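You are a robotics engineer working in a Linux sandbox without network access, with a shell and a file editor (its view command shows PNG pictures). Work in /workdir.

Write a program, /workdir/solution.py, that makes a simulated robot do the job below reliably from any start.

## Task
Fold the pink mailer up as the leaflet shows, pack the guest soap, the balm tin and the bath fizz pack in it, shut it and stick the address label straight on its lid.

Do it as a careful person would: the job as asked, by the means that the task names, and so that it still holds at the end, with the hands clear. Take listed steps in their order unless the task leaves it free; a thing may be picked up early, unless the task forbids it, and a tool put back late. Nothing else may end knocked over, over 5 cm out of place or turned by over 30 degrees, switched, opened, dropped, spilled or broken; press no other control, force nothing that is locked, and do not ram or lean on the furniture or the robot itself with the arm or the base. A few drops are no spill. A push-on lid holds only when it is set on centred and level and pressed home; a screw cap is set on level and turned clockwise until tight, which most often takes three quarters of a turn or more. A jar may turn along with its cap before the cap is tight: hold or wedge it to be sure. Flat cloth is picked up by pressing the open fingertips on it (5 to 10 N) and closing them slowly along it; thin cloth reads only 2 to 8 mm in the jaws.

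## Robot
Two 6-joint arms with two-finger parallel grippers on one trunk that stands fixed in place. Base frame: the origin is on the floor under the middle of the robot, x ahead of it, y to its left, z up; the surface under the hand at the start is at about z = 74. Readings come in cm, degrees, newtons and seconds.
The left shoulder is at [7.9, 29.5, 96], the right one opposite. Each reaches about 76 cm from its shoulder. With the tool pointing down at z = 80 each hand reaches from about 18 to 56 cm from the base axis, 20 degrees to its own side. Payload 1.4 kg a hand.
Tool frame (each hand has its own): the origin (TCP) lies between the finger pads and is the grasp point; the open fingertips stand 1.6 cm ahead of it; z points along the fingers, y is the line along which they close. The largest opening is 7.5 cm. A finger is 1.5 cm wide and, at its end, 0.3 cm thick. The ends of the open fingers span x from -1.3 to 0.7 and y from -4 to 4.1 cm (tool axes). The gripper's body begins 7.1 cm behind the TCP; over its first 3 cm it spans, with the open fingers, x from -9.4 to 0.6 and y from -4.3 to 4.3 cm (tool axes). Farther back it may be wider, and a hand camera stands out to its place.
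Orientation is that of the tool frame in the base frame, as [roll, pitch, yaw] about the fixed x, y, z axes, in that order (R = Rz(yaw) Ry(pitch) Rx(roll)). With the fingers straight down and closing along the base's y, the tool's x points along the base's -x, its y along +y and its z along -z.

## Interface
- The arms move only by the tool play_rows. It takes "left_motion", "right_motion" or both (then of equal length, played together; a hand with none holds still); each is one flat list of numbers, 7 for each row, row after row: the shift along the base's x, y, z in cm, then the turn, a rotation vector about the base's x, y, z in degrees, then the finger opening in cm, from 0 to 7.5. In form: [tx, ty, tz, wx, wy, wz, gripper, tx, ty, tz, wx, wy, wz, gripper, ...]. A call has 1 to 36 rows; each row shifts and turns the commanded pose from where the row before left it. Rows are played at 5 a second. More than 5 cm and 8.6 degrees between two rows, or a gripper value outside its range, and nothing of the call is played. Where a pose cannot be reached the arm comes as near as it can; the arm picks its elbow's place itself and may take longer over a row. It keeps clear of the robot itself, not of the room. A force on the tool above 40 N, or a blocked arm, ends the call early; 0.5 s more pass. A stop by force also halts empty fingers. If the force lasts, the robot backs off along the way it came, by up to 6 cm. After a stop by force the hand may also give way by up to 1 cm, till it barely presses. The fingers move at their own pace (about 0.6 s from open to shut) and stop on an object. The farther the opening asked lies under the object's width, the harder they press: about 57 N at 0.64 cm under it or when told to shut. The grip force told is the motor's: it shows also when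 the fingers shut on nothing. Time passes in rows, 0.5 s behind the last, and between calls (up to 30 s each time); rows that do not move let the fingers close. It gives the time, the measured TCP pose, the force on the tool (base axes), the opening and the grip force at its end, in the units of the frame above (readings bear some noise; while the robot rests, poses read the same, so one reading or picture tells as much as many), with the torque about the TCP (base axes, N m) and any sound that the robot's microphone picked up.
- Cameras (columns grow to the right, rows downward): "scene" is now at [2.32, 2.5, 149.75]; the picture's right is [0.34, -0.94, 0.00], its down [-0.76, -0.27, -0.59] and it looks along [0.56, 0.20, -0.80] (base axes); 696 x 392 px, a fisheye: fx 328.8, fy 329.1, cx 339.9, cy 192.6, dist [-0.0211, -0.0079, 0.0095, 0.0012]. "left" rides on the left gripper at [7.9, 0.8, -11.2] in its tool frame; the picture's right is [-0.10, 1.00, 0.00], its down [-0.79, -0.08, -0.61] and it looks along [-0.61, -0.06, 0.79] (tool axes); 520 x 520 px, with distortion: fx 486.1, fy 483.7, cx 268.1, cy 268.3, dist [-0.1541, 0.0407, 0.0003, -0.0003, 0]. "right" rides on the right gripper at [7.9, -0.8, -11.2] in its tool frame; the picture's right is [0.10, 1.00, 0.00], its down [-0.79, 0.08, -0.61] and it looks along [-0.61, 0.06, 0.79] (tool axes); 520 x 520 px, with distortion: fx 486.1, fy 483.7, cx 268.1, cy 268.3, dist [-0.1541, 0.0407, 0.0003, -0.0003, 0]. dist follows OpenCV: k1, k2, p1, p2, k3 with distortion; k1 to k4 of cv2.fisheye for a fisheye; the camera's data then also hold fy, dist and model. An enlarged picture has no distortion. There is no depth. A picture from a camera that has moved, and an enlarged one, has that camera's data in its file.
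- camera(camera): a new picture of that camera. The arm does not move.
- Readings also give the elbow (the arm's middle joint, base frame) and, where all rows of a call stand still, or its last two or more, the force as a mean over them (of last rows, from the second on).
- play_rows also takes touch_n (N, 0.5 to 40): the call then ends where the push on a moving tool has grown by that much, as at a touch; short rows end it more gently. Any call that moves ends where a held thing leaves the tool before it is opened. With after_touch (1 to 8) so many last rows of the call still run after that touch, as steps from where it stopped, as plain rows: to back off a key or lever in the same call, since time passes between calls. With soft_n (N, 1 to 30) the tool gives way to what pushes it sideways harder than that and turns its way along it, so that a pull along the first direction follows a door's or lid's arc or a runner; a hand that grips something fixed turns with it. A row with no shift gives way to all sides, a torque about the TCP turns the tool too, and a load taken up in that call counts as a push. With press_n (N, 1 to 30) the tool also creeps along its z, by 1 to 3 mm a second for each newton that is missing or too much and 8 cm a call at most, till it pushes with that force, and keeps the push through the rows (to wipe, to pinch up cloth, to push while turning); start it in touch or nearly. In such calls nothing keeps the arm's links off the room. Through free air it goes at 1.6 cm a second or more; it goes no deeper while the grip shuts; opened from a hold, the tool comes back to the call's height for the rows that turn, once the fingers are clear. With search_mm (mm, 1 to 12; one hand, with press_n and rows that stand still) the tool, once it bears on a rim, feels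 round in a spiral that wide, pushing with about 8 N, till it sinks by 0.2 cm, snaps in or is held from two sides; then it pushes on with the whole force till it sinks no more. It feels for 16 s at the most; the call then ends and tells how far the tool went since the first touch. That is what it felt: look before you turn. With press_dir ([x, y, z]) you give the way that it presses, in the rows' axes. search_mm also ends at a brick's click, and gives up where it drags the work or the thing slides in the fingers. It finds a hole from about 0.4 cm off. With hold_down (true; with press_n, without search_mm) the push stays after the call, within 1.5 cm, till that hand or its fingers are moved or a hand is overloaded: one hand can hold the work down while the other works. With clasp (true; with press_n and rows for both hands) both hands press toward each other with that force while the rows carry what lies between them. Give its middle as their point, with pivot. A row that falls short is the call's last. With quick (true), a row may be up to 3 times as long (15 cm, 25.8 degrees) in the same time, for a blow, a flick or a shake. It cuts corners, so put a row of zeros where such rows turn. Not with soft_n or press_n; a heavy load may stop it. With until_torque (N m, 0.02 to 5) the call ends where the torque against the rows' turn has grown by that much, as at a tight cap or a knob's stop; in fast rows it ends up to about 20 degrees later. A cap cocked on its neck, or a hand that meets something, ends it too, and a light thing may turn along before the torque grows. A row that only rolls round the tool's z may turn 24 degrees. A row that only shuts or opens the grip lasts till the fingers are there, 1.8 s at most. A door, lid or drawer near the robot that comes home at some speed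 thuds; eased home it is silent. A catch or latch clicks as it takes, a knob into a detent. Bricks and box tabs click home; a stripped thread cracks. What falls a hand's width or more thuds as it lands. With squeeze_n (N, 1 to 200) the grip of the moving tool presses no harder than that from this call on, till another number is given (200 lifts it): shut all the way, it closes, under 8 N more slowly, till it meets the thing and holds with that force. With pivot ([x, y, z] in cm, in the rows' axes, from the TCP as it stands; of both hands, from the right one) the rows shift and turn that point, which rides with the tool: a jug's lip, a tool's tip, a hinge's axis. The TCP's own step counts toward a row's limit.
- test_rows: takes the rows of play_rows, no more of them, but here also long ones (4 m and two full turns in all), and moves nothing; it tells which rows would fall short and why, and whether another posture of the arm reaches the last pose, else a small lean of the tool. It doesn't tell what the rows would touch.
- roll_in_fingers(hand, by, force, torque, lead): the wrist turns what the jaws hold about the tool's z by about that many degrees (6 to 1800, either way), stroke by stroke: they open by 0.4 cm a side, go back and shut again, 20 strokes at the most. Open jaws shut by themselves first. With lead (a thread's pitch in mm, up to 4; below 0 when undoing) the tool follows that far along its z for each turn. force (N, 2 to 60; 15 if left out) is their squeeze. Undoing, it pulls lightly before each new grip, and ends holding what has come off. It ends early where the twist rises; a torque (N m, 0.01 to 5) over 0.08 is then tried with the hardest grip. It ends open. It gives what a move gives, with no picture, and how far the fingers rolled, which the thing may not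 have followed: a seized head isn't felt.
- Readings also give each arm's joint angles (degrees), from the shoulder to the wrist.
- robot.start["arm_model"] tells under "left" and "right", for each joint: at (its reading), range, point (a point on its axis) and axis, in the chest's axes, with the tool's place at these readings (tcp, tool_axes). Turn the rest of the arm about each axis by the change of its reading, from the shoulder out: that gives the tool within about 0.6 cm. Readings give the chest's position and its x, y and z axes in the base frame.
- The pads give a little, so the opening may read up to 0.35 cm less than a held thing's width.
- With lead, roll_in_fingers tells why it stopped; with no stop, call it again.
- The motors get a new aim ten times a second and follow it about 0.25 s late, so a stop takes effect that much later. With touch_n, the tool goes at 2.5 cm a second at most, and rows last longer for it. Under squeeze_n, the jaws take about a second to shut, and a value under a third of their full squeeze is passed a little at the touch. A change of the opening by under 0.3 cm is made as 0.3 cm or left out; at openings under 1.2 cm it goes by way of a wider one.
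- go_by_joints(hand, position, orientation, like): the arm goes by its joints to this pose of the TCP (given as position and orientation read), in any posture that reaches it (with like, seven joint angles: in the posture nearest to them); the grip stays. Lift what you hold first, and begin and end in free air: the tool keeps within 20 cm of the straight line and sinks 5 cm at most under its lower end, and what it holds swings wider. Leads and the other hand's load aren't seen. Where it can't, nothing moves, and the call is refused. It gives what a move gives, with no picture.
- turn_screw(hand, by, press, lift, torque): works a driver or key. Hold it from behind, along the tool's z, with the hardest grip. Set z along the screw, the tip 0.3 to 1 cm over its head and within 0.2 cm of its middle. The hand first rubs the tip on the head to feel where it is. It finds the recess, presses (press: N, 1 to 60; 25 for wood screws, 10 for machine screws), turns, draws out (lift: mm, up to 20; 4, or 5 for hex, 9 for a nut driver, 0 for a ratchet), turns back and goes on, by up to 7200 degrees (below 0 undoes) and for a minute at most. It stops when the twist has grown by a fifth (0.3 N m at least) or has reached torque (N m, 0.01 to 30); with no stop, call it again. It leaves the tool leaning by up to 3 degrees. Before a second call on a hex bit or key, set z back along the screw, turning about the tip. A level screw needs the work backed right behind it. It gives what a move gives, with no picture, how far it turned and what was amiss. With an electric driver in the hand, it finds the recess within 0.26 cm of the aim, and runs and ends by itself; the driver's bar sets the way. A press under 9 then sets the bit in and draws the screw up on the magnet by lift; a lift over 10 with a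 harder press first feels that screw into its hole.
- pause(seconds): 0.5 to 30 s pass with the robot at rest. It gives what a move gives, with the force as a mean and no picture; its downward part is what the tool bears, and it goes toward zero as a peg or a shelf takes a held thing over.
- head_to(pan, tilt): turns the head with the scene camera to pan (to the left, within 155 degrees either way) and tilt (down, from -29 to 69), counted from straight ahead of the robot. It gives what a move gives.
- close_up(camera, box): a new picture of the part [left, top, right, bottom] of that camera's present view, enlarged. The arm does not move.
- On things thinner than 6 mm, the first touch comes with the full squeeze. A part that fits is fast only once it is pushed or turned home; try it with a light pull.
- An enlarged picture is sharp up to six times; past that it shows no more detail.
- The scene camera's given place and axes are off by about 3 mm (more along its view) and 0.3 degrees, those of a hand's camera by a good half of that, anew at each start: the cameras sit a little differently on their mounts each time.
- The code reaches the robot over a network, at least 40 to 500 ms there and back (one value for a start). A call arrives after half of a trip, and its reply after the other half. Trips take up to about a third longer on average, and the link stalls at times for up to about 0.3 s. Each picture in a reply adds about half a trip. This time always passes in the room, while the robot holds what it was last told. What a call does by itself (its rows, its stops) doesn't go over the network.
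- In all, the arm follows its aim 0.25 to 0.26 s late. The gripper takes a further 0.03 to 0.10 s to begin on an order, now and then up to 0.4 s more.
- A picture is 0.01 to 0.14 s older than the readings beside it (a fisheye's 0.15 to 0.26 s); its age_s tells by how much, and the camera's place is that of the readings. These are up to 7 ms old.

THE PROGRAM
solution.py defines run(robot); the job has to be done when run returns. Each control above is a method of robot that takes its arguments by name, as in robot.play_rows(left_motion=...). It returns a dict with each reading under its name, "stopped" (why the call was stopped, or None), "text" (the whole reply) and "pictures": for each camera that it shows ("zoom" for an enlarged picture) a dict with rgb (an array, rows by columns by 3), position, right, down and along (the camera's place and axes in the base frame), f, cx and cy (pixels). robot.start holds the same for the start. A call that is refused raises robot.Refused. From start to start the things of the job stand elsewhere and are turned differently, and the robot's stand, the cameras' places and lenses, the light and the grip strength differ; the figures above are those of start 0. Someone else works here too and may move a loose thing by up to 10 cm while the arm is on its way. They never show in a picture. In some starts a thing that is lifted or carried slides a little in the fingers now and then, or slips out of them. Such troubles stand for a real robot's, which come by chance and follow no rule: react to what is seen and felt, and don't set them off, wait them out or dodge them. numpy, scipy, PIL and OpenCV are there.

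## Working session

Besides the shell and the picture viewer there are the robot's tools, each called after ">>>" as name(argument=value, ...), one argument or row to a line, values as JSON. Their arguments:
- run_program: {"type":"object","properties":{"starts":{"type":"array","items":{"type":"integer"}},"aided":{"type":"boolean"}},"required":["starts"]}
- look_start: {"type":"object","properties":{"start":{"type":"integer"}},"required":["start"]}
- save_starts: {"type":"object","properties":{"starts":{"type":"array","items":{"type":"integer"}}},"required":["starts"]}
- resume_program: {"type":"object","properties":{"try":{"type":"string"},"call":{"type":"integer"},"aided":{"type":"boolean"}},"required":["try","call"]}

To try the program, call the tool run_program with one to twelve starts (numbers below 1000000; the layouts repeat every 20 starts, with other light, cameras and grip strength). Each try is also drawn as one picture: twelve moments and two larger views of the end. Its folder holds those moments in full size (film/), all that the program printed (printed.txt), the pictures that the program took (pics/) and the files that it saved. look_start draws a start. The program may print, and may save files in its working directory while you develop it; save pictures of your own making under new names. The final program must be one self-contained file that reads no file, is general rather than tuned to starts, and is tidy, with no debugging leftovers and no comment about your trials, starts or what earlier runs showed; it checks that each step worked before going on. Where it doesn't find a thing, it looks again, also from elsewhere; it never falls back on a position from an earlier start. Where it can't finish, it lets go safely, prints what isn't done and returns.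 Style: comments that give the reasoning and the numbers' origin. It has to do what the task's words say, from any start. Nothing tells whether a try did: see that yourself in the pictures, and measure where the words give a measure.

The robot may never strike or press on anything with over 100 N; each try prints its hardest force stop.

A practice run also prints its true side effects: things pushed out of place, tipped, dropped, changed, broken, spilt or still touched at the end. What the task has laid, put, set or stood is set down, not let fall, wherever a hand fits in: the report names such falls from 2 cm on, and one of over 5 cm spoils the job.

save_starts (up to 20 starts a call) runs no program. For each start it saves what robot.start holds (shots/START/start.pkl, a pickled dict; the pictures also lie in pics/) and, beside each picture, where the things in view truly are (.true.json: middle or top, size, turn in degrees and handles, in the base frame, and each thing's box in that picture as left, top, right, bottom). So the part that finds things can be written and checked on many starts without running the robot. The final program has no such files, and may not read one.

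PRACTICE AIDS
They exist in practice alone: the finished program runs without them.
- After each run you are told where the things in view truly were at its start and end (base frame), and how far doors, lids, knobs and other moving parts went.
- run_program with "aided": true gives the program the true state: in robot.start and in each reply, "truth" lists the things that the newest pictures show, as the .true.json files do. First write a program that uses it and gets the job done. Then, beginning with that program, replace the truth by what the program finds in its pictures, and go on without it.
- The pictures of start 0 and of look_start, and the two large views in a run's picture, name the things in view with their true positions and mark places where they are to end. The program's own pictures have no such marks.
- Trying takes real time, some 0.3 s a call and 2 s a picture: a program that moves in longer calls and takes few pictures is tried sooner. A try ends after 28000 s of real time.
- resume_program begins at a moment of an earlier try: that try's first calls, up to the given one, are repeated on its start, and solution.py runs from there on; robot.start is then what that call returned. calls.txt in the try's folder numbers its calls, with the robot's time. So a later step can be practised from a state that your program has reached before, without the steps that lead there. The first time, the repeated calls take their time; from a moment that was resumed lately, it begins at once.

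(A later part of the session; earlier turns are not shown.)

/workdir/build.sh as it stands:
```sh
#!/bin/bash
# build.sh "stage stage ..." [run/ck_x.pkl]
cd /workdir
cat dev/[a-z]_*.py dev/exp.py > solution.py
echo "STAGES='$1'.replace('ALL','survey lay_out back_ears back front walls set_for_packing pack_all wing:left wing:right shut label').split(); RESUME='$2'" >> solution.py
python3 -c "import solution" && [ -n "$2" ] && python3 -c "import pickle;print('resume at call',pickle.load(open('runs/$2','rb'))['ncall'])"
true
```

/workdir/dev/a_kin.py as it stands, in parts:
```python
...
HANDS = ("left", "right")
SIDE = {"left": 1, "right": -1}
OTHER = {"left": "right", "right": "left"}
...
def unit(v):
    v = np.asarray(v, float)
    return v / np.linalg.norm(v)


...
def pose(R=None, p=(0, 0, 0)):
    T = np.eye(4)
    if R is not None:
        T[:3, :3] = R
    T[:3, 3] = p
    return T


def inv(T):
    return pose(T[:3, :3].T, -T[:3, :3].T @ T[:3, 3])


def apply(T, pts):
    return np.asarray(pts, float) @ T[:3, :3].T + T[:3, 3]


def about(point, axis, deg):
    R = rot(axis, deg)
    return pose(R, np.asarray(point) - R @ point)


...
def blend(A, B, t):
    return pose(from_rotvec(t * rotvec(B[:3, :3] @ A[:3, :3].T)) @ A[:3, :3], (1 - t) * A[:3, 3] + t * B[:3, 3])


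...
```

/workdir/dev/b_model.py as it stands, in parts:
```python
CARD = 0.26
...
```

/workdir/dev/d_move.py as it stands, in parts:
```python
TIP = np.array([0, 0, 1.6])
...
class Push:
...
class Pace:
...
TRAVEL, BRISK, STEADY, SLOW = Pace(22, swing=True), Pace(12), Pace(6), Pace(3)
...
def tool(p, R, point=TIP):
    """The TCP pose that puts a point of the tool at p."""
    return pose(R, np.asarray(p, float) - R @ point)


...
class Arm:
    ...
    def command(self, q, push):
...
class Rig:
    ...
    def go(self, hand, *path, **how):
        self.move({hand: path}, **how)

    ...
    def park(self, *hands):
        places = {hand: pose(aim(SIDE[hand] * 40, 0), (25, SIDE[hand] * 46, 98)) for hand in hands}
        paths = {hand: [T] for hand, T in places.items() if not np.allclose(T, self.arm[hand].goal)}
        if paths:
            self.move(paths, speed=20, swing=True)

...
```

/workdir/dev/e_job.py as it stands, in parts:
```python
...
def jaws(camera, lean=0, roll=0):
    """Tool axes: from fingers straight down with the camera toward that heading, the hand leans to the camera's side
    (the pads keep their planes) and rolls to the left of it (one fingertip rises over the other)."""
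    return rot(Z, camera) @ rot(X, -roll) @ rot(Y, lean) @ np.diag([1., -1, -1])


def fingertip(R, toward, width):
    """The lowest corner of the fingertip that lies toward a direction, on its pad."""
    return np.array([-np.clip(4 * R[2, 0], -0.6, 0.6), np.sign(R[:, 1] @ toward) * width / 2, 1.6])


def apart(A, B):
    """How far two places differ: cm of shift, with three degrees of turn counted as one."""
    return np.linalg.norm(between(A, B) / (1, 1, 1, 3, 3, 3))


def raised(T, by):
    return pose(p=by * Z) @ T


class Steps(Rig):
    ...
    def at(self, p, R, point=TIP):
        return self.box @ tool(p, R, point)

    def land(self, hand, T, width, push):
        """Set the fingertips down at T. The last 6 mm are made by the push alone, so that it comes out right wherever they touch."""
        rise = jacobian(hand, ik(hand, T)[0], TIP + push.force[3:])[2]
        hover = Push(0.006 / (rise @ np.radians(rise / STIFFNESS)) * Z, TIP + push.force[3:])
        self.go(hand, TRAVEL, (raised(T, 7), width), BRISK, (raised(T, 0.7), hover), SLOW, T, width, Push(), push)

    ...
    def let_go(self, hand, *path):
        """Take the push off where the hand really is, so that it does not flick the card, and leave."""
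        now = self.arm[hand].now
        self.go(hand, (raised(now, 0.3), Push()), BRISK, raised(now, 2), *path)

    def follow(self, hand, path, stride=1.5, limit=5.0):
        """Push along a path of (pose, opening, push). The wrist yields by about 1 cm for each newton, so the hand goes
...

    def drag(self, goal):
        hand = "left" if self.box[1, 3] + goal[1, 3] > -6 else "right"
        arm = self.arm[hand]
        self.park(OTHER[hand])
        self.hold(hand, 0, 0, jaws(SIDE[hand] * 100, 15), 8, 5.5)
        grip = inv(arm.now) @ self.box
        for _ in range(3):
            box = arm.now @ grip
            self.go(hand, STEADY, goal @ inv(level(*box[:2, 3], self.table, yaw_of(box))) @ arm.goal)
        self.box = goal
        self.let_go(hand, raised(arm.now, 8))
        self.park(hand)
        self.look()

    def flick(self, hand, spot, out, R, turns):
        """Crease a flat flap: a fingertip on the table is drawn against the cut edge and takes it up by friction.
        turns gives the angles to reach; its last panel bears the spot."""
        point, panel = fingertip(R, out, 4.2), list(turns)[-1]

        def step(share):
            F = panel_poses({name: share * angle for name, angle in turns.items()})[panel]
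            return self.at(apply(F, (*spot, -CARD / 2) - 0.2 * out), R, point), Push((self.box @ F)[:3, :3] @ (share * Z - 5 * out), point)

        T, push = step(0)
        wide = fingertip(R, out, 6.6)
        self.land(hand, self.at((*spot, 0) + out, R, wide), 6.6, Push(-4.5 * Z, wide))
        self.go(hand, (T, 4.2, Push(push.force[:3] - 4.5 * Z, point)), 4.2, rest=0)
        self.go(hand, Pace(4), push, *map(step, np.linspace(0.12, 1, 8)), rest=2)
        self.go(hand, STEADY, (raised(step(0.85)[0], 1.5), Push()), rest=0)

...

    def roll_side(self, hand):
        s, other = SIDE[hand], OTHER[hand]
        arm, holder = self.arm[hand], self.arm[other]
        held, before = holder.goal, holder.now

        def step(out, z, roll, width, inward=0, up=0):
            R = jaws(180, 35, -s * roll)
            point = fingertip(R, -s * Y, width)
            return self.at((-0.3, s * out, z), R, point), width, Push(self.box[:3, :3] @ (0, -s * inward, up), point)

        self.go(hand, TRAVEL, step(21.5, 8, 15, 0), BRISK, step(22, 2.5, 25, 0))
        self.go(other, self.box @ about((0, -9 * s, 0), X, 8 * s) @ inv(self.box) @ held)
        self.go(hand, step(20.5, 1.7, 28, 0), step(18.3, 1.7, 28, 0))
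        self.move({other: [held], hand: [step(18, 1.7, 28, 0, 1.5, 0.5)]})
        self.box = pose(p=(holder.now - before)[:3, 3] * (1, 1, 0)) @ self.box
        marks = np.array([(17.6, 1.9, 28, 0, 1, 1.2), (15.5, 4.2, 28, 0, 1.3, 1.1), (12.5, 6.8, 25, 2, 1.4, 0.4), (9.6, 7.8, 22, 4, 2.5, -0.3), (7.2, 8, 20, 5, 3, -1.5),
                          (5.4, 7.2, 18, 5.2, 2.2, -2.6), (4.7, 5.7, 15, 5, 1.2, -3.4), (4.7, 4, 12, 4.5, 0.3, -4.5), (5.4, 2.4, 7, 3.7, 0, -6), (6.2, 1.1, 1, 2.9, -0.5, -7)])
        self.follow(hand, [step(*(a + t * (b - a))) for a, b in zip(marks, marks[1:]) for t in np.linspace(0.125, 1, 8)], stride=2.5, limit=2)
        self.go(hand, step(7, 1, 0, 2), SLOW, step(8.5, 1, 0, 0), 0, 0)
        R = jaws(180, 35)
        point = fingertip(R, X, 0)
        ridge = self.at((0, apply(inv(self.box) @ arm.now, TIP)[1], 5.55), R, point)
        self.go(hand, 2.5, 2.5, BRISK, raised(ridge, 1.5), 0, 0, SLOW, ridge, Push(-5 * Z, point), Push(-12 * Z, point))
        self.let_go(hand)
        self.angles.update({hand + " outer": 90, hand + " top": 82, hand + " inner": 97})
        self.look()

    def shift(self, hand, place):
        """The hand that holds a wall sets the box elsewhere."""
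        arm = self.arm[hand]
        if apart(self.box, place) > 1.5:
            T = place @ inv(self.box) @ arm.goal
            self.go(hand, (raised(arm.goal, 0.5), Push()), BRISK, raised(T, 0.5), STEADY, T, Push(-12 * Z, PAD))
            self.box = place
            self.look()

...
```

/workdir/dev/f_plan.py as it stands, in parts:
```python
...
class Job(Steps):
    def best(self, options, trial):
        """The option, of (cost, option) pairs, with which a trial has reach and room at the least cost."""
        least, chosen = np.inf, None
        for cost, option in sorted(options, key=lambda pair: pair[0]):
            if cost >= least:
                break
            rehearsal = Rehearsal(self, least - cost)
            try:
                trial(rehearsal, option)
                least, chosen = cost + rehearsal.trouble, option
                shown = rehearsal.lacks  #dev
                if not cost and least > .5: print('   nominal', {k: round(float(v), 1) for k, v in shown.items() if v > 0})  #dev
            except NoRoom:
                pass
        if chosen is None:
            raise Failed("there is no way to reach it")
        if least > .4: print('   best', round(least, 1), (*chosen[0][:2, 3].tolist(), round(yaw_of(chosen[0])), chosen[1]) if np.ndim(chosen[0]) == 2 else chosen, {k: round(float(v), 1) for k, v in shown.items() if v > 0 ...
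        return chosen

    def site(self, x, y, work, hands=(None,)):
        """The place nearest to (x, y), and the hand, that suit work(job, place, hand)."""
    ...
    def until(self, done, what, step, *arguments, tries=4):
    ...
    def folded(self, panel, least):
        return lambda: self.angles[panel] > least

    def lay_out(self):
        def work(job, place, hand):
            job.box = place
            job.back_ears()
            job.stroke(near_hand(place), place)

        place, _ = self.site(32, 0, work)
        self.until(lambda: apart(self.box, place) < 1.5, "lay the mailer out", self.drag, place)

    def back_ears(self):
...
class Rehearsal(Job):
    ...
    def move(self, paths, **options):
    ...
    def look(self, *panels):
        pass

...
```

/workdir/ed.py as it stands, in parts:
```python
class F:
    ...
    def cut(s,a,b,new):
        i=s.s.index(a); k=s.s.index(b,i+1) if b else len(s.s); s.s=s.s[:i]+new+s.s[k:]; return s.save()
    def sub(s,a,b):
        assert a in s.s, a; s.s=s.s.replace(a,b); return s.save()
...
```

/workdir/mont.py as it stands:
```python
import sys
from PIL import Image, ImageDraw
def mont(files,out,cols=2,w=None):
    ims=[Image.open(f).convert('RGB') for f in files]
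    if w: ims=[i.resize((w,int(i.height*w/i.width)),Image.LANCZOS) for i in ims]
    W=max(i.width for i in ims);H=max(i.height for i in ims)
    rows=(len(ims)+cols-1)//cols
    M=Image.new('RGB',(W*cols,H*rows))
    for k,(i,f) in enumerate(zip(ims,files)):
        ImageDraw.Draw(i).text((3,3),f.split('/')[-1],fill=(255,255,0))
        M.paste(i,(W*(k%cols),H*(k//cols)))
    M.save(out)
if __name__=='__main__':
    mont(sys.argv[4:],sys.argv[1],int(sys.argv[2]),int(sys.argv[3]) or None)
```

```bash
cd /workdir && for r in 070 071 072 073 074; do echo "## $r"; grep -E -B1 -A1 '[RL]i=(9[0-9]|1[0-9][0-9])|click' runs/${r}_*/log.txt | sed -E "s/ r\[[-0-9 ]+\] f/ f/; s/ (L[FB]e)[=~]-?[0-9]+//g; s/box\[[^]]*\]//" | cut -c1-170 | head -14; done; grep -n -A22 'def roll_side' runs/073*/solution.py | tail -12
```

```text
## 070
165 r[ 0.4 -4.5 4.1] e[0.7 1. 0.9] f[ 1. 1. -4.4] w3.6/0  -1/0 B~88 F~74 RBe=94 RFe=95 Ri=78 Ro=91 Rt=47
167 r[ 0.3 -5.1 3.9] e[0.6 1. 1.3] f[ 2.5 1.9 -7. ] w2.8/4  -1/0 B~88 F~74 RBe=92 RFe=94 Ri=93 Ro=90 Rt=42
169 r[ 0.3 -5.6 3.8] e[0.6 1. 1.4] f[ 3.5 2.3 -8.9] w2.5/9  -1/0 B~88 F~74 RBe=92 RFe=92 Ri=102 Ro=90 Rt=39
171 r[ 0.3 -5.7 3.8] e[0.6 1.1 1.5] f[ 4.1 2.8 -10.4] w2.4/12  -1/0 B~88 F~74 RBe=92 RFe=90 Ri=105 Ro=90 Rt=38
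173 r[ 0.3 -5.9 3.7] e[0.6 1.1 1.6] f[ 4.3 3.2 -10.9] w2.2/14  -1/0 B~88 F~74 RBe=92 RFe=89 Ri=109 Ro=89 Rt=37
175 r[ 0.3 -5.9 3.7] e[0.6 1. 1.5] f[ 4.6 3.7 -11.9] w2.2/12  -1/0 B~88 F~74 RBe=92 RFe=89 Ri=110 Ro=89 Rt=37
177 r[ 0.3 -6. 3.7] e[0.6 1.2 1.6] f[ 4.2 3.5 -11. ] w2.0/16  -1/0 B~88 F~74 RBe=92 RFe=89 Ri=112 Ro=89 Rt=37
179 r[ 0.3 -6. 3.6] e[0.6 1.1 1.6] f[ 4.3 4. -11.7] w2.0/14  -1/0 B~88 F~74 RBe=92 RFe=89 Ri=112 Ro=89 Rt=38
181 r[ 0.3 -6. 3.6] e[0.6 1.1 1.5] f[ 4.3 4.3 -11.7] w2.0/12  -1/0 B~88 F~74 RBe=92 RFe=90 Ri=113 Ro=90 Rt=38
183 r[ 0.3 -6. 3.5] e[0.6 1.1 1.5] f[ 4.6 4.6 -12.5] w1.9/13  -1/0 B~88 F~74 RBe=92 RFe=91 Ri=112 Ro=90 Rt=40
185 r[ 0.3 -6. 3.5] e[0.6 1.1 1.4] f[ 4.5 4.6 -12.3] w1.9/6  -1/0 B~88 F~74 RBe=92 RFe=92 Ri=111 Ro=90 Rt=42
187 r[ 0.3 -6.1 3.4] e[0.6 1.2 1.4] f[ 4. 4.2 -11.2] w1.8/9  -1/0 B~88 F~74 RBe=92 RFe=92 Ri=112 Ro=90 Rt=45
189 r[ 0.5 -7.5 3.2] e[0.8 1. 1.2] f[ 4.4 1.7 -12.6] w0.9/55  -1/0 B~88 F~74 RBe=90 RFe=90 Ri=124 Ro=91 Rt=52
190 snap look 236  -1/0 B~88 F~74 RBe~90 RFe=90 Ri=124 Ro=91 Rt=52
## 071
## 072
168 r[-0.8 -5.7 0.6] e[-0.5 0.5 -0.4] f[ 0.2 -1.3 -2.2] w3.0/1  1/0 B=88 F=86 RBe~91 RFe=91 Ri=61 Ro=90 Rt=98
170 r[-0.7 -8. 0.6] e[-0.4 0.5 -0.4] f[ 1.8 -0.6 -2. ] w0.8/53  1/0 B=88 F=86 RBe~91 RFe=90 Ri=108 Ro=90 Rt=73
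172 r[-0.5 -8.2 0.8] e[-0.2 0.3 -0.2] f[ 0.7 -0.3 -0.2] w2.6/0  1/0 B=88 F=86 RBe~91 RFe=90 Ri=102 Ro=90 Rt=77
173 snap look 220  1/0 B=88 F=86 RBe~91 RFe=90 Ri=102 Ro=90 Rt=77
== roll_side_right done: call 173 t 363.6
## 073
== x_v_own done: call 173 t 363.6
175 r[-0.4 -8.7 6. ] e[-0.4 -0. -0.1] f[ 1.6 0.2 -2.3] w0.0/37  0/0 B=88 F~86 RBe~91 RFe=90 Ri=102 Ro=90 Rt=78
   !! 176 ['heard: click, click']
177 r[-0.3 -8.4 5.8] e[-0.3 0.3 0.3] f[ 2.4 0.2 -6.6] w0.0/38  0/0 B=88 F~86 RBe~91 RFe=90 Ri=97 Ro=90 Rt=82
179 r[-0.3 -8.3 5.8] e[-0.3 0.4 0.2] f[ 2.6 0.1 -9.8] w0.0/38
181 r[-0.4 -8.4 5.6] e[-0.4 0.3 0.1] f[ 2.4 0.1 -13.2] w0.0/38
183 r[-0.6 -8.5 5.4] e[-0.6 0.2 -0.1] f[ 2.2 0.1 -17.5] w0.0/37  0/0 B=88 F~86 RBe~91 RFe=90 Ri=93 Ro=90 Rt=86
185 r[ 0.1 -8.4 8.1] e[0.2 0.1 0.3] f[ 1.1 0.4 -2.6] w0.0/38
## 074
152 r[-1. -5.8 0.4] e[-0.7 0.4 -0.7] f[-0.8 -2.1 -0.6] w2.9/1  2/0 B=88 F=86 RBe~91 RFe~93 Ri=60 Ro=89 Rt=98
153 r[-0.9 -8.2 0.5] e[-0.6 0.3 -0.5] f[ 2.1 -0.3 -2.1] w0.9/55  2/0 B=88 F=86 RBe~91 RFe~93 Ri=107 Ro=90 Rt=73
   !! 154 ['heard: click, click']
154 r[-0.4 -7.9 5.6] e[-0.4 0.3 0.1] f[ 1.4 0.1 -12.5] w0.0/37  2/0 B=88 F=88 RBe~91 RFe~93 Ri=96 Ro=90 Rt=84
155 r[ 0.3 -7.7 8.1] e[0.3 0.2 0.1] f[ 0.3 0.1 -0.8] w0.0/37
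156 snap look 203  2/0 B=88 F~88 RBe~91 RFe=90 Ri=96 Ro=90 Rt=84
== roll_side_right done: call 156 t 364.4
== x_v done: call 156 t 364.4
157 r[ 0.2 -8.6 1.4] e[-0.2 -0.1 -0.1] f[ 0.9 0.2 -1.6] w0.9/55  0/0 B=88 F=88 RBe~91 RFe=90 Ri=97 Ro=90 Rt=84
158 r[-0.5 -8.6 2.4] e[-0.5 -0.2 -0.4] f[ 1. -0. -13.] w0.9/56
== hold_wall_right done: call 158 t 368.9
159 l[2. 8.6 8.7] e[0.2 0.3 0.2] f[-1.3 -0.2 0.6] w4.0/0  0/0 B=88 F=88 RBe~91 RFe=90 Ri=97 Ro=90 Rt=84
== leave_left done: call 159 t 371.3
160 l[-0.7 22. 2.3] e[-0.4 -0. -0.2] f[ 0.5 -0.4 -1. ] w0.0/40  0/0 B=88 F=88 RBe~91 RFe=90 Ri=97 Ro=90 Rt=84
851-        self.go(hand, step(20.5, 1.9, 28, 0), step(17.6, 1.9, 28, 0))
852-        self.go(other, held)
853-        marks = np.array([(17.6, 1.9, 28, 0, 1, 1.2), (15.5, 4.2, 28, 0, 1.3, 1.1), (12.5, 7, 25, 2, 1.6, 0.6), (9.6, 8, 22, 4, 3.5, 0), (7.2, 8.2, 20, 5, 3.8, -1.5),
854-                          (5.4, 7.3, 17, 5.2, 2.6, -2.8), (4.6, 5.7, 12, 5, 2, -3.4), (4.6, 4, 8, 4.5, 1, -4.5), (5.3, 2.4, 3, 3.7, 0.5, -6), (6.2, 1, 0, 2.9, 0, -7)])
855-        self.follow(hand, [step(*(a + t * (b - a))) for a, b in zip(marks, marks[1:]) for t in np.linspace(0.125, 1, 8)], stride=2, limit=2)
856-        self.go(hand, step(7, 1, 0, 2), SLOW, step(8.5, 1, 0, 0), 0, 0)
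857-        self.go(hand, 2.5)
858-        self.angles.update({hand + " outer": 90, hand + " top": 90, hand + " inner": 90})
859-        self.look()
860-
861-
862-import pickle, os, time, json
```

```bash
cd /workdir
cat ed.py; python3 - <<'E'
from ed import F
F('e_').cut('    def drag(self, goal):','    def flick(','''    def drag(self, goal, spots, heading):
        """Both hands press on the flat blank and slide it toward goal. It clings to the table as much as to the fingertips,
        so it follows only 60% of their way; after 8 cm they would leave their panels."""
        starts = apply(self.box, [(*spot, CARD) for spot in spots])
        whole = np.linalg.norm(apply(goal @ inv(self.box), starts) - starts, axis=1).max()
        goal, paths = blend(self.box, goal, 1 / np.ceil(whole / 8)), {}
        for hand, start, end in zip(HANDS, starts, apply(goal @ inv(self.box), starts)):
            R, way = jaws(SIDE[hand] * heading, np.interp(start[0], (25, 55), (15, 40))), (end - start) / 0.6
            point = fingertip(R, X, 0)
            self.land(hand, tool(start - 0.2 * way, R, point), 2, Push(-7 * Z, point))
            paths[hand] = [Pace(max(2, np.linalg.norm(way) / 2)), Push(3.3 * unit(way) - 7 * Z, point), tool(start + 0.8 * way, R, point)]
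        self.move(paths, rest=2)
        self.box = goal
        self.move({hand: [(raised(arm.now, 0.3), Push()), BRISK, raised(arm.now, 7)] for hand, arm in self.arm.items()}, rest=0)
        self.park(*HANDS)
        self.look()

''').cut('    def roll_side(self, hand):','    def shift(','''    def roll_side(self, hand):
        s, other = SIDE[hand], OTHER[hand]
        arm, holder, clicks = self.arm[hand], self.arm[other], self.clicks
        held, before = holder.goal, holder.now

        def step(out, z, roll, width, inward=0, up=0):
            R = jaws(180, 35, -s * roll)
            point = fingertip(R, -s * Y, width)
            return self.at((-0.3, s * out, z), R, point), width, Push(self.box[:3, :3] @ (0, -s * inward, up), point)

        if self.angles[hand + " outer"] < 25:
            self.go(hand, TRAVEL, step(21.5, 8, 15, 0), BRISK, step(22, 2.5, 25, 0))
            self.go(other, self.box @ about((0, -9 * s, 0), X, 8 * s) @ inv(self.box) @ held)
            self.go(hand, step(20.5, 1.7, 28, 0), step(18.3, 1.7, 28, 0))
            self.move({other: [held], hand: [step(18, 1.7, 28, 0, 1.5, 0.5)]})
            self.box = pose(p=(holder.now - before)[:3, 3] * (1, 1, 0)) @ self.box
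            marks = [(17.6, 1.9, 28, 0, 1, 1.2), (15.5, 4.2, 28, 0, 1.3, 1.1), (12.5, 6.8, 25, 2, 1.4, 0.4), (9.6, 7.8, 22, 4, 2.5, -0.3), (7.2, 8, 20, 5, 3, -1.5),
                     (5.4, 7.2, 18, 5.2, 2.2, -2.6)]
        else:
            self.go(hand, TRAVEL, step(13, 12, 25, 5), BRISK, step(12, 5.8, 35, 5))
            marks = [(11, 5.8, 35, 5, 1, 0), (7.3, 6.4, 30, 5, 2, 0), (5, 6.2, 22, 5, 2.5, -1)]
        marks = np.array(marks + [(4.7, 5.7, 15, 5, 1.2, -3.4), (4.7, 4, 12, 4.5, 0.3, -4.5), (5.4, 2.4, 7, 3.7, 0, -6), (6.2, 1.5, 1, 2.9, -0.5, -6)])
        self.follow(hand, [step(*(a + t * (b - a))) for a, b in zip(marks, marks[1:]) for t in np.linspace(0.125, 1, 8)], stride=2.5, limit=2)
        self.go(hand, step(7, 2, 0, 2), SLOW, step(8.5, 2, 0, 0), 0, 0)
        self.go(hand, 0, 0, step(8.5, 1.5, 0, 0, 0, -10), step(8.5, 0.6, 0, 0, 0, -20), rest=4, squeeze_n=8)
        self.go(hand, (arm.now, Push()), 2.5, 2.5, BRISK, raised(arm.now, 6.5), squeeze_n=200)
        R = jaws(180, 35)
        point = fingertip(R, X, 0)
        ridge = self.at((0, apply(inv(self.box) @ arm.now, TIP)[1], 5.55), R, point)
        self.go(hand, raised(ridge, 1.5), 0, 0, SLOW, ridge, Push(-5 * Z, point), Push(-12 * Z, point))
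        self.let_go(hand)
        self.angles.update(zip((hand + " outer", hand + " top", hand + " inner"), (90, 84, 95) if self.clicks > clicks else (49, 51, 61)))
        self.look()

''')
F('f_').sub('''        self.until(lambda: apart(self.box, place) < 1.5, "lay the mailer out", self.drag, place)
''','''        self.until(lambda: apart(self.box, place) < 1.8, "lay the mailer out", slide, tries=7)
''').sub('''        place, _ = self.site(32, 0, work)
''','''        def slide():
            spots = {(0, 14.5): 0, (3, 9): 0.5, (-3, 9): 0.5, (15, 6): 1}
            options = [(spots[a] + spots[b] + abs(heading - 115) / 60, ((a, (b[0], -b[1])), heading)) for a in spots for b in spots for heading in (70, 95, 115, 140)]
            self.drag(place, *self.best(options, lambda job, option: job.drag(place, *option)))

        place, _ = self.site(32, 0, work)
''').sub("if np.ndim(chosen[0]) == 2","if np.shape(chosen[0]) == (4, 4)")
E
sed -i '/^def x_eff/,$d; /^def x_drag/,/j.drag/d' dev/exp.py; ./D "survey lay_out" $(seq 0 19)
```

```text
class F:
    def __init__(s,p): s.p=p if '/' in p or p.endswith('.py') else __import__('glob').glob(f'/workdir/dev/{p}*.py')[0]; s.s=open(s.p).read()
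    def cut(s,a,b,new):
        i=s.s.index(a); k=s.s.index(b,i+1) if b else len(s.s); s.s=s.s[:i]+new+s.s[k:]; return s.save()
    def sub(s,a,b):
        assert a in s.s, a; s.s=s.s.replace(a,b); return s.save()
    def save(s): open(s.p,'w').write(s.s); return s
2: nominal {feeder: 1.5} best 1.5 (((0, 14.5), (0, -14.5)), 115) {feeder: 1.5}
4: nominal {feeder: 1.8, trunk: 2.1} best 0.8 (((0, 14.5), (3, -9)), 95) {}
7: nominal {bath fizz pack: 2.7, board: 5.4} best 1.1 (32.0, -6.0, 0, None) {feeder: 0.1} nominal {trunk: 4.5}
6: nominal {board: 0.1, trunk: 15.4, reach: 1.4} best 1.1 (((15, 6), (0, -14.5)), 115) {board: 0.1} nominal {feeder: 0.2, trunk: 8.0} best 1.0 (((3, 9), (0, -14.5)), 95) {feeder: 0.2} nominal {feeder: 0.2, trunk: 2.0} best 0.6 (((0, 14.5), (0, -14.5)), 95) {feeder: 0.2}
10: nominal {trunk: 1.1}
12: nominal {feeder: 3.7} best 0.7 (32.0, 4.0, 0, None) {feeder: 0.1}
14: nominal {bath fizz pack: 0.6, board: 2.0} best 0.5 (32.0, -2.0, 0, None) {board: 0.1}
18: nominal {guest soap: 4.8, board: 7.1} best 1.3 (32.0, -8.0, 0, None) {} nominal {trunk: 2.3} best 0.5 (((3, 9), (0, -14.5)), 115) {}
```

```bash
cd /workdir && ./B "walls" 096_start0/ck_front.pkl
```

```text
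11 walls t=420 hands=0.6[11, 11]@188 cmd hands=1.1[11, 11]@188 cmd trunk=1.5[9]@152 trunk=1.8[9]@152 card=-3.1[3, 13]@172
resume at call 147
```

>>> resume_program(
  try="096_start0",
  call=147,
  aided=true,
)

```text
start 0: the program ran to its end; ended at 421 s after 47 calls; force stops 0; side effects: gift box right side is still touched; gift box right inner is still touched; picture: runs/098_start0/film.png
truly, at the start (base frame, cm): pink mailer middle [34.4, -7.5, 74.1], turned -92.0 degrees; guest soap middle [44.9, 43.3, 75.9], turned -178.0 degrees; pink mailer inside top [34.8, -7.5, 74.3], turned -92.0 degrees; balm tin middle [45.1, 35.5, 75.8], turned -178.0 degrees; bath fizz pack middle [45.4, 27.7, 76.0], turned -178.0 degrees; address label middle [45.2, -35.6, 81.5], turned -78.0 degrees; pink mailer front wall middle [26.2, -7.2, 74.1], turned to 0.0 degrees (shut 90.0, open 0.0); pink mailer left inner wall middle [35.1, 9.9, 74.1], turned to 0.0 degrees (shut 90.0, open 0.0); pink mailer right front ear middle [25.9, -18.1, 74.1], turned to -0.0 degrees (shut 90.0, open 0.0); pink mailer left wall top middle [35.0, 7.0, 74.1], turned to 0.0 degrees (shut 90.0, open 0.0); pink mailer left front ear middle [26.7, 3.8, 74.1], turned to -0.0 degrees (shut 90.0, open 0.0); gift board middle [45.1, 35.5, 74.4], turned -178.0 degrees; pink mailer right outer wall middle [34.0, -19.0, 74.1], turned to -0.0 degrees (shut 90.0, open 0.0); pink mailer left outer wall middle [34.9, 4.0, 74.1], turned to -0.0 degrees (shut 90.0, open 0.0); pink mailer right wall top middle [33.9, -22.0, 74.1], turned to 0.0 degrees (shut 90.0, open 0.0); pink mailer back wall middle [42.8, -7.8, 74.1], turned to -0.0 degrees (shut 90.0, open 0.0)
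truly, at the end (base frame, cm): pink mailer middle [41.3, 0.0, 74.1], turned -91.0 degrees; guest soap middle [44.9, 43.3, 75.9], turned -178.0 degrees; pink mailer inside top [41.7, 0.0, 74.3], turned -91.0 degrees; balm tin middle [45.1, 35.5, 75.8], turned -178.0 degrees; bath fizz pack middle [45.4, 27.7, 76.0], turned -178.0 degrees; pink mailer right outer wall middle [41.1, -8.8, 76.8], turned to 90.3 degrees (shut 90.0, open 0.0); pink mailer right inner wall middle [41.1, -8.1, 76.9], turned to 97.7 degrees (shut 90.0, open 0.0); pink mailer right front ear middle [37.8, -8.4, 76.7], turned to 89.8 degrees (shut 90.0, open 0.0); pink mailer right wall top middle [41.1, -8.4, 79.5], turned to 82.9 degrees (shut 90.0, open 0.0); pink mailer left wall top middle [41.5, 8.6, 79.5], turned to 85.3 degrees (shut 90.0, open 0.0); pink mailer left inner wall middle [41.4, 8.2, 76.9], turned to 93.9 degrees (shut 90.0, open 0.0); pink mailer left outer wall middle [41.5, 8.9, 76.8], turned to 89.5 degrees (shut 90.0, open 0.0); pink mailer left lid wing middle [47.4, 9.5, 85.1], turned to 0.0 degrees (shut 90.0, open 0.0); pink mailer left front ear middle [38.2, 8.6, 76.7], turned to 89.5 degrees (shut 90.0, open 0.0); pink mailer left back ear middle [44.7, 8.5, 76.7], turned to 89.5 degrees (shut 90.0, open 0.0); pink mailer front wall middle [35.6, 0.2, 76.8], turned to 88.6 degrees (shut 90.0, open 0.0)
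truly, parts that move: pink mailer front wall turns from 90 (shut) to 0 (open) degrees: 0 at the start, 0 to 160.9 on the way, 88.6 at the end; pink mailer left inner wall turns from 90 (shut) to 0 (open) degrees: 0 at the start, 0 to 108.1 on the way, 93.9 at the end; pink mailer right front ear turns from 90 (shut) to 0 (open) degrees: -0 at the start, -77.3 to 167.9 on the way, 89.8 at the end; pink mailer left wall top turns from 90 (shut) to 0 (open) degrees: 0 at the start, -0.1 to 99.5 on the way, 85.3 at the end; pink mailer left front ear turns from 90 (shut) to 0 (open) degrees: -0 at the start, -77.3 to 167.9 on the way, 89.5 at the end; pink mailer right outer wall turns from 90 (shut) to 0 (open) degrees: -0 at the start, -0.8 to 90.5 on the way, 90.3 at the end; pink mailer left outer wall turns from 90 (shut) to 0 (open) degrees: -0 at the start, -0 to 90.5 on the way, 89.5 at the end; pink mailer right wall top turns from 90 (shut) to 0 (open) degrees: 0 at the start, -0.5 to 98.7 on the way, 82.9 at the end
```

```bash
cd /workdir && ./L 2 2 400 60 '[LR][FB]e' | sed -E 's/box\[[^]]*\]//'
```

```text
runs/098_start0
148 l[5.2 8.4 3.7] e[-0. -0.1 -0.2] f[0.2 0.3 1.3] w3.5/0  0/0 B=34 F=73
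149 l[5.2 8.4 3.7] e[-0. -0.1 -0.2] f[0.2 0.3 1.4] w0.2/57  0/0 B=34 F=73
150 l[ 6.2 10.2 2.6] e[-0.3 0.2 -0.3] f[-0.4 0.2 0.6] w0.2/58  -2/2 B=85 F=73
151 l[1.9 8.4 3.2] e[-0.2 0.1 -0. ] f[ 2.9 -0.3 -13.9] w0.2/57  -3/0 B=88 F=73
152 @ 184  -3/0 B=88 F=73
153 r[-7.8 -9.8 10.1] e[0.2 0.2 0.1] f[-0.4 -0.4 0.3] w0.0/44  3/0 B=88 F=85
154 r[ -0.6 -22.1 2.1] e[-0.3 -0.1 -0.4] f[-0.8 -0.7 2.2] w0.0/44  2/0 B=88 F=85
155 l[1.8 9. 3.3] e[-0.1 0.1 -0. ] f[ 3.8 -1.1 -14.4] w0.2/58  3/7 B=87 F~85 Lo=7
156 r[ -0.3 -19.8 1. ] e[-0. -1.5 -0.7] f[ 2.6 5.4 -4.4] w0.0/44  4/7 B=87 F~85 Lo=7
157 l[2.3 9. 3.3] e[0.4 0.6 0. ] f[-3.4 -0.3 -4.9] w0.2/57 r[ -0.3 -18.9 1.2] e[ 0. -0.9 -0.5] r[-2 1 -2] f[-1.1 2.5 2.6] w0.0/44  3/0 B=88 F~85 Ri=7 Ro=11 Rt=7
158 r[ -0.3 -18.7 1.7] e[-0. -1.4 -0.5] f[ 3.6 7.3 -6.3] w0.0/44  3/0 B=88 F~85 Ri=12 Ro=8 Rt=13
159 r[ 0.7 -15.1 4.9] e[1. 0.4 0.7] f[-2.5 0.3 3.6] w0.0/44  4/0 B=88 F~85 Ri=22 Ro=15 Rt=38
160 r[ 0.4 -11.6 7.7] e[0.7 0.9 0.9] f[-0.8 0.4 -0.8] w2.0/0  4/0 B~88 F~85 Ri=17 Ro=48 Rt=39
161 r[ 0.3 -7.7 8.9] e[0.6 1.3 1.1] f[-1.9 -1.7 1.7] w4.2/0  4/0 B~88 F~85 Ri=15 Ro=76 Rt=35
162 r[-0.1 -5.2 7. ] e[ 0.2 -0. 0.2] f[-0. 1.4 -2.3] w5.1/0  4/0 B~88 F~85 Ri=20 Ro=90 Rt=52
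163 r[-0.2 -4.8 4.6] e[ 0.1 -0.1 -0. ] f[-0.7 0. -1.9] w4.9/0  4/0 B~88 F~85 Ri=19 Ro=90 Rt=90
164 r[-0.4 -5.1 2.1] e[-0.1 0.4 -0.2] f[-1.1 -1.6 -1.9] w3.6/1  4/0 B~88 F=86 Ri=44 Ro=90 Rt=99
165 r[-0.5 -5.8 1.3] e[-0.2 0.4 -0.2] f[-0.6 -1.6 -1.9] w2.9/0  4/0 B~88 F=86 Ri=57 Ro=90 Rt=99
166 r[-0.9 -8.5 1.2] e[-0.6 -0. -0.8] f[-0.8 -1. 3.3] w0.8/57  2/0 B~88 F~86 Ri=106 Ro=90 Rt=74
   !! 167 ['heard: click, click']
167 r[-1.4 -8.6 0.1] e[-1.1 -0.1 -0.5] f[ 0.8 -0.1 -20.5] w0.9/10  2/0 B~88 F~86 Ri=98 Ro=90 Rt=82
168 r[-0.6 -8.5 7. ] e[0.3 0.1 0.1] f[-0.5 -0.1 -0.1] w2.5/0  2/0 B~88 F~86 Ri=97 Ro=90 Rt=82
169 r[-0.3 -8.6 5.6] e[-0.3 -0.1 0.1] f[ 0.8 0.2 -13.5] w0.0/44  2/0 B~88 F~86 Ri=97 Ro=90 Rt=82
170 r[ 0.5 -8.4 7.8] e[ 0.3 0.2 -0.1] f[-1.2 -0.5 1.4] w0.0/44  2/0 B~88 F~86 Ri=97 Ro=90 Rt=82
171 @ 205  2/0 B~88 F~86 Ri=97 Ro=90 Rt=82
172 r[ 0.3 -8.5 1.2] e[-0.1 -0. -0.2] f[-1. -0.5 1.5] w0.8/57  0/0 B~88 F~86 Ri=98 Ro=90 Rt=82
173 r[-0.4 -8.6 2.3] e[-0.4 -0.1 -0.5] f[ -0.5 -0.5 -11.1] w0.8/57  0/0 B~88 F~86 Ri=98 Ro=90 Rt=82
174 @ 208  0/0 B~88 F~86 Ri=98 Ro=90 Rt=82
175 l[2.6 8.4 8.3] e[ 0.5 -0. 0.4] f[-0.6 -0.2 -0.4] w4.0/0  0/0 B~88 F=88 Ri=98 Ro=90 Rt=82
176 l[-0.6 21.9 1.8] e[-0.3 -0.1 -0.7] f[-1.9 1.5 4.1] w0.0/43  0/0 B=88 F=88 Ri=98 Ro=90 Rt=82
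177 r[-0.6 -9.1 2.2] e[-0.6 -0.3 -0.7] f[ 1.2 0.2 -14.1] w0.8/57  0/7 B=88 F=88 Ri=98 Ro=90 Rt=82
178 l[-0.5 19.3 0.8] e[-0.2 1. -0.9] f[ 0.7 -2.5 -1.4] w0.0/43  0/7 B=88 F=88 Ri=98 Ro=90 Rt=82
179 l[-0.3 18.5 0.9] e[-0. 0.5 -0.8] f[-2.3 -1. 3.8] w0.0/43 r[-0.6 -8.9 2.2] e[-0.6 -0.5 -0.6] r[-1 1 0] f[ -1. -0.2 -10.1] w0.8/57  0/0 B=88 F=88 Li=6 Lo=12 Lt=7 Ri=98 Ro=90 Rt=82
180 l[ 0.1 18.1 2.1] e[ 0.4 0.7 -0.1] f[ 2.3 -4.7 -4.3] w0.0/44  0/0 B=88 F=88 Li=12 Lo=14 Lt=13 Ri=98 Ro=90 Rt=82
181 l[ 0.5 15.2 4.7] e[ 0.8 -0.3 0.5] f[-1.7 -0.4 2.2] w0.0/42  -1/0 B~88 F~88 Li=13 Lo=20 Lt=40 Ri=98 Ro=90 Rt=82
182 l[ 0.5 12.5 7.1] e[ 0.8 -0.3 0.6] f[-0.3 -1.3 -1.5] w1.7/0  -1/0 B~88 F~88 Li=9 Lo=49 Lt=36 Ri=98 Ro=90 Rt=82
183 l[0.3 9.3 8.3] e[ 0.6 -0.7 0.6] f[-0.8 -0.5 -0.7] w3.8/0  -1/0 B~88 F~88 Li=7 Lo=74 Lt=32 Ri=98 Ro=90 Rt=82
184 l[0.1 6.4 8. ] e[ 0.4 -0.4 0.2] f[-0. -1.6 -2.7] w5.1/0  -1/0 B~88 F~88 Li=8 Lo=90 Lt=37 Ri=98 Ro=90 Rt=82
185 l[0. 5. 5.4] e[ 0.3 0.2 -0.4] f[-1.8 -0.1 -0.1] w5.1/0  -1/0 B~88 F~88 Li=12 Lo=90 Lt=80 Ri=98 Ro=90 Rt=82
186 l[-0.2 5.1 2.7] e[ 0.1 0. -0.3] f[-2.2 1.4 -0.1] w4.0/1  -1/0 B~88 F~88 Li=33 Lo=90 Lt=100 Ri=98 Ro=90 Rt=82
187 l[-0.3 6. 1. ] e[-0. -0.2 -0.5] f[-2.9 2.2 2.1] w2.9/0  -1/0 B~88 F~88 Li=57 Lo=90 Lt=99 Ri=98 Ro=90 Rt=82
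188 l[-0.4 8.5 1. ] e[-0.1 0. -1. ] f[-2. 0.7 3.4] w0.9/40  0/1 B~88 F~88 Li=108 Lo=90 Lt=72 Ri=97 Ro=90 Rt=83
189 l[-1. 8.5 0.4] e[-0.7 0. -0.2] f[ 0.3 0.6 -18.3] w0.9/40  0/0 B~88 F~88 Li=108 Lo=90 Lt=72 Ri=98 Ro=90 Rt=83
190 l[-0.1 8.3 7.4] e[ 0.3 -0.2 0.2] f[-1.4 0.4 1.8] w2.5/0  0/0 B~88 F~88 Li=104 Lo=90 Lt=75 Ri=98 Ro=90 Rt=83
   !! 191 ['heard: click, click']
191 l[-0.1 8.4 5.4] e[-0.1 0. -0.1] f[ -0.3 0.2 -10.5] w0.0/44  0/0 B~88 F~88 Li=95 Lo=90 Lt=86 Ri=98 Ro=90 Rt=83
192 l[0.7 8.2 7.9] e[ 0.3 -0.2 0.2] f[-1.3 0.4 1.3] w0.0/44  0/0 B~88 F~88 Li=94 Lo=90 Lt=85 Ri=98 Ro=90 Rt=83
193 @ 228  0/0 B~88 F~88 Li=94 Lo=90 Lt=85 Ri=98 Ro=90 Rt=83
== walls done: call 193 t 417.5
```

```bash
cd /workdir && grep -E '^ *(166|167|188|189)\b' runs/098_start0/calls.txt | cut -c1-600; grep -ohE '[lr]\[[^w]*w0\.[6-9]/[0-9]+' runs/07[4-9]*/log.txt runs/08*/log.txt runs/09*/log.txt | sed -E 's/\[.* w/ w/' | sort | uniq -c
```

```text
166 373.6 s play_rows
167 376.3 s play_rows
188 407.3 s play_rows
189 410.1 s play_rows
      2 l w0.6/55
      2 l w0.8/0
      1 l w0.8/21
      1 l w0.8/54
      1 l w0.8/56
      2 l w0.9/1
      1 l w0.9/3
      2 l w0.9/40
      1 l w0.9/44
      1 l w0.9/51
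      2 l w0.9/55
      1 l w0.9/56
      1 r w0.8/12
      6 r w0.8/57
      1 r w0.9/10
     10 r w0.9/55
      1 r w0.9/56
```

```bash
cd /workdir && python3 - <<'E'
from ed import F
F('e_').cut('        self.go(hand, step(7, 2, 0, 2), SLOW','        self.angles.update(zip(','''        self.go(hand, step(7, 2, 0, 2), SLOW, step(8.5, 2, 0, 0), rest=6, squeeze_n=10)
        self.go(hand, SLOW, step(8.5, 1.5, 0, 0, 0, -10), step(8.5, 0.6, 0, 0, 0, -22), rest=4)
        self.go(hand, (arm.now, Push()), 2.5, 2.5, BRISK, raised(arm.now, 7), squeeze_n=200)
        if self.clicks < clicks + 2:
            R = jaws(180, 35)
            point = fingertip(R, X, 0)
            ridge = self.at((0, apply(inv(self.box) @ arm.now, TIP)[1], 5.55), R, point)
            self.go(hand, raised(ridge, 1.5), 0, 0, SLOW, ridge, Push(-5 * Z, point), Push(-12 * Z, point))
            self.let_go(hand)
''').sub('(held(0, 0.3), 1), 0','(held(0, 0.3), 1.2), 0')
F('d_').sub("rows[-1][hand] = arm.command(q, push), arm.grip","rows[-1][hand] = arm.command(q, push), arm.grip * (arm.grip >= 1.2)")
F('f_').sub("""        self.roll_side(other)
""","""        self.until(self.folded(other + " outer", 85), f"roll the {other} wall", self.roll_side, other)
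""").sub("""        self.roll_side(hand)
""","""        self.until(self.folded(hand + " outer", 85), f"roll the {hand} wall", self.roll_side, hand)
""")
E
./build.sh "calibrate x_v ALL"; grep -E '^[0-9]+ @' runs/096_start0/log.txt | awk '{printf "%s ",$3}'; d=runs/096_start0/pics; python3 mont.py pics/m.png 4 330 $(for n in $(grep -E '^[0-9]+ @' runs/096_start0/log.txt | awk '{print $3}' | sed -n '4p;6p;7p;8p;9p;10p;11p;12p;14p;16p;20p;21p'); do ls $d/${n}_*.png; done)
```

```text
045 062 071 093 114 121 128 150 164 177 183 201 205 223 226 229 238 250 262 267 270 272 278 287 292 301 310 320 321 
```

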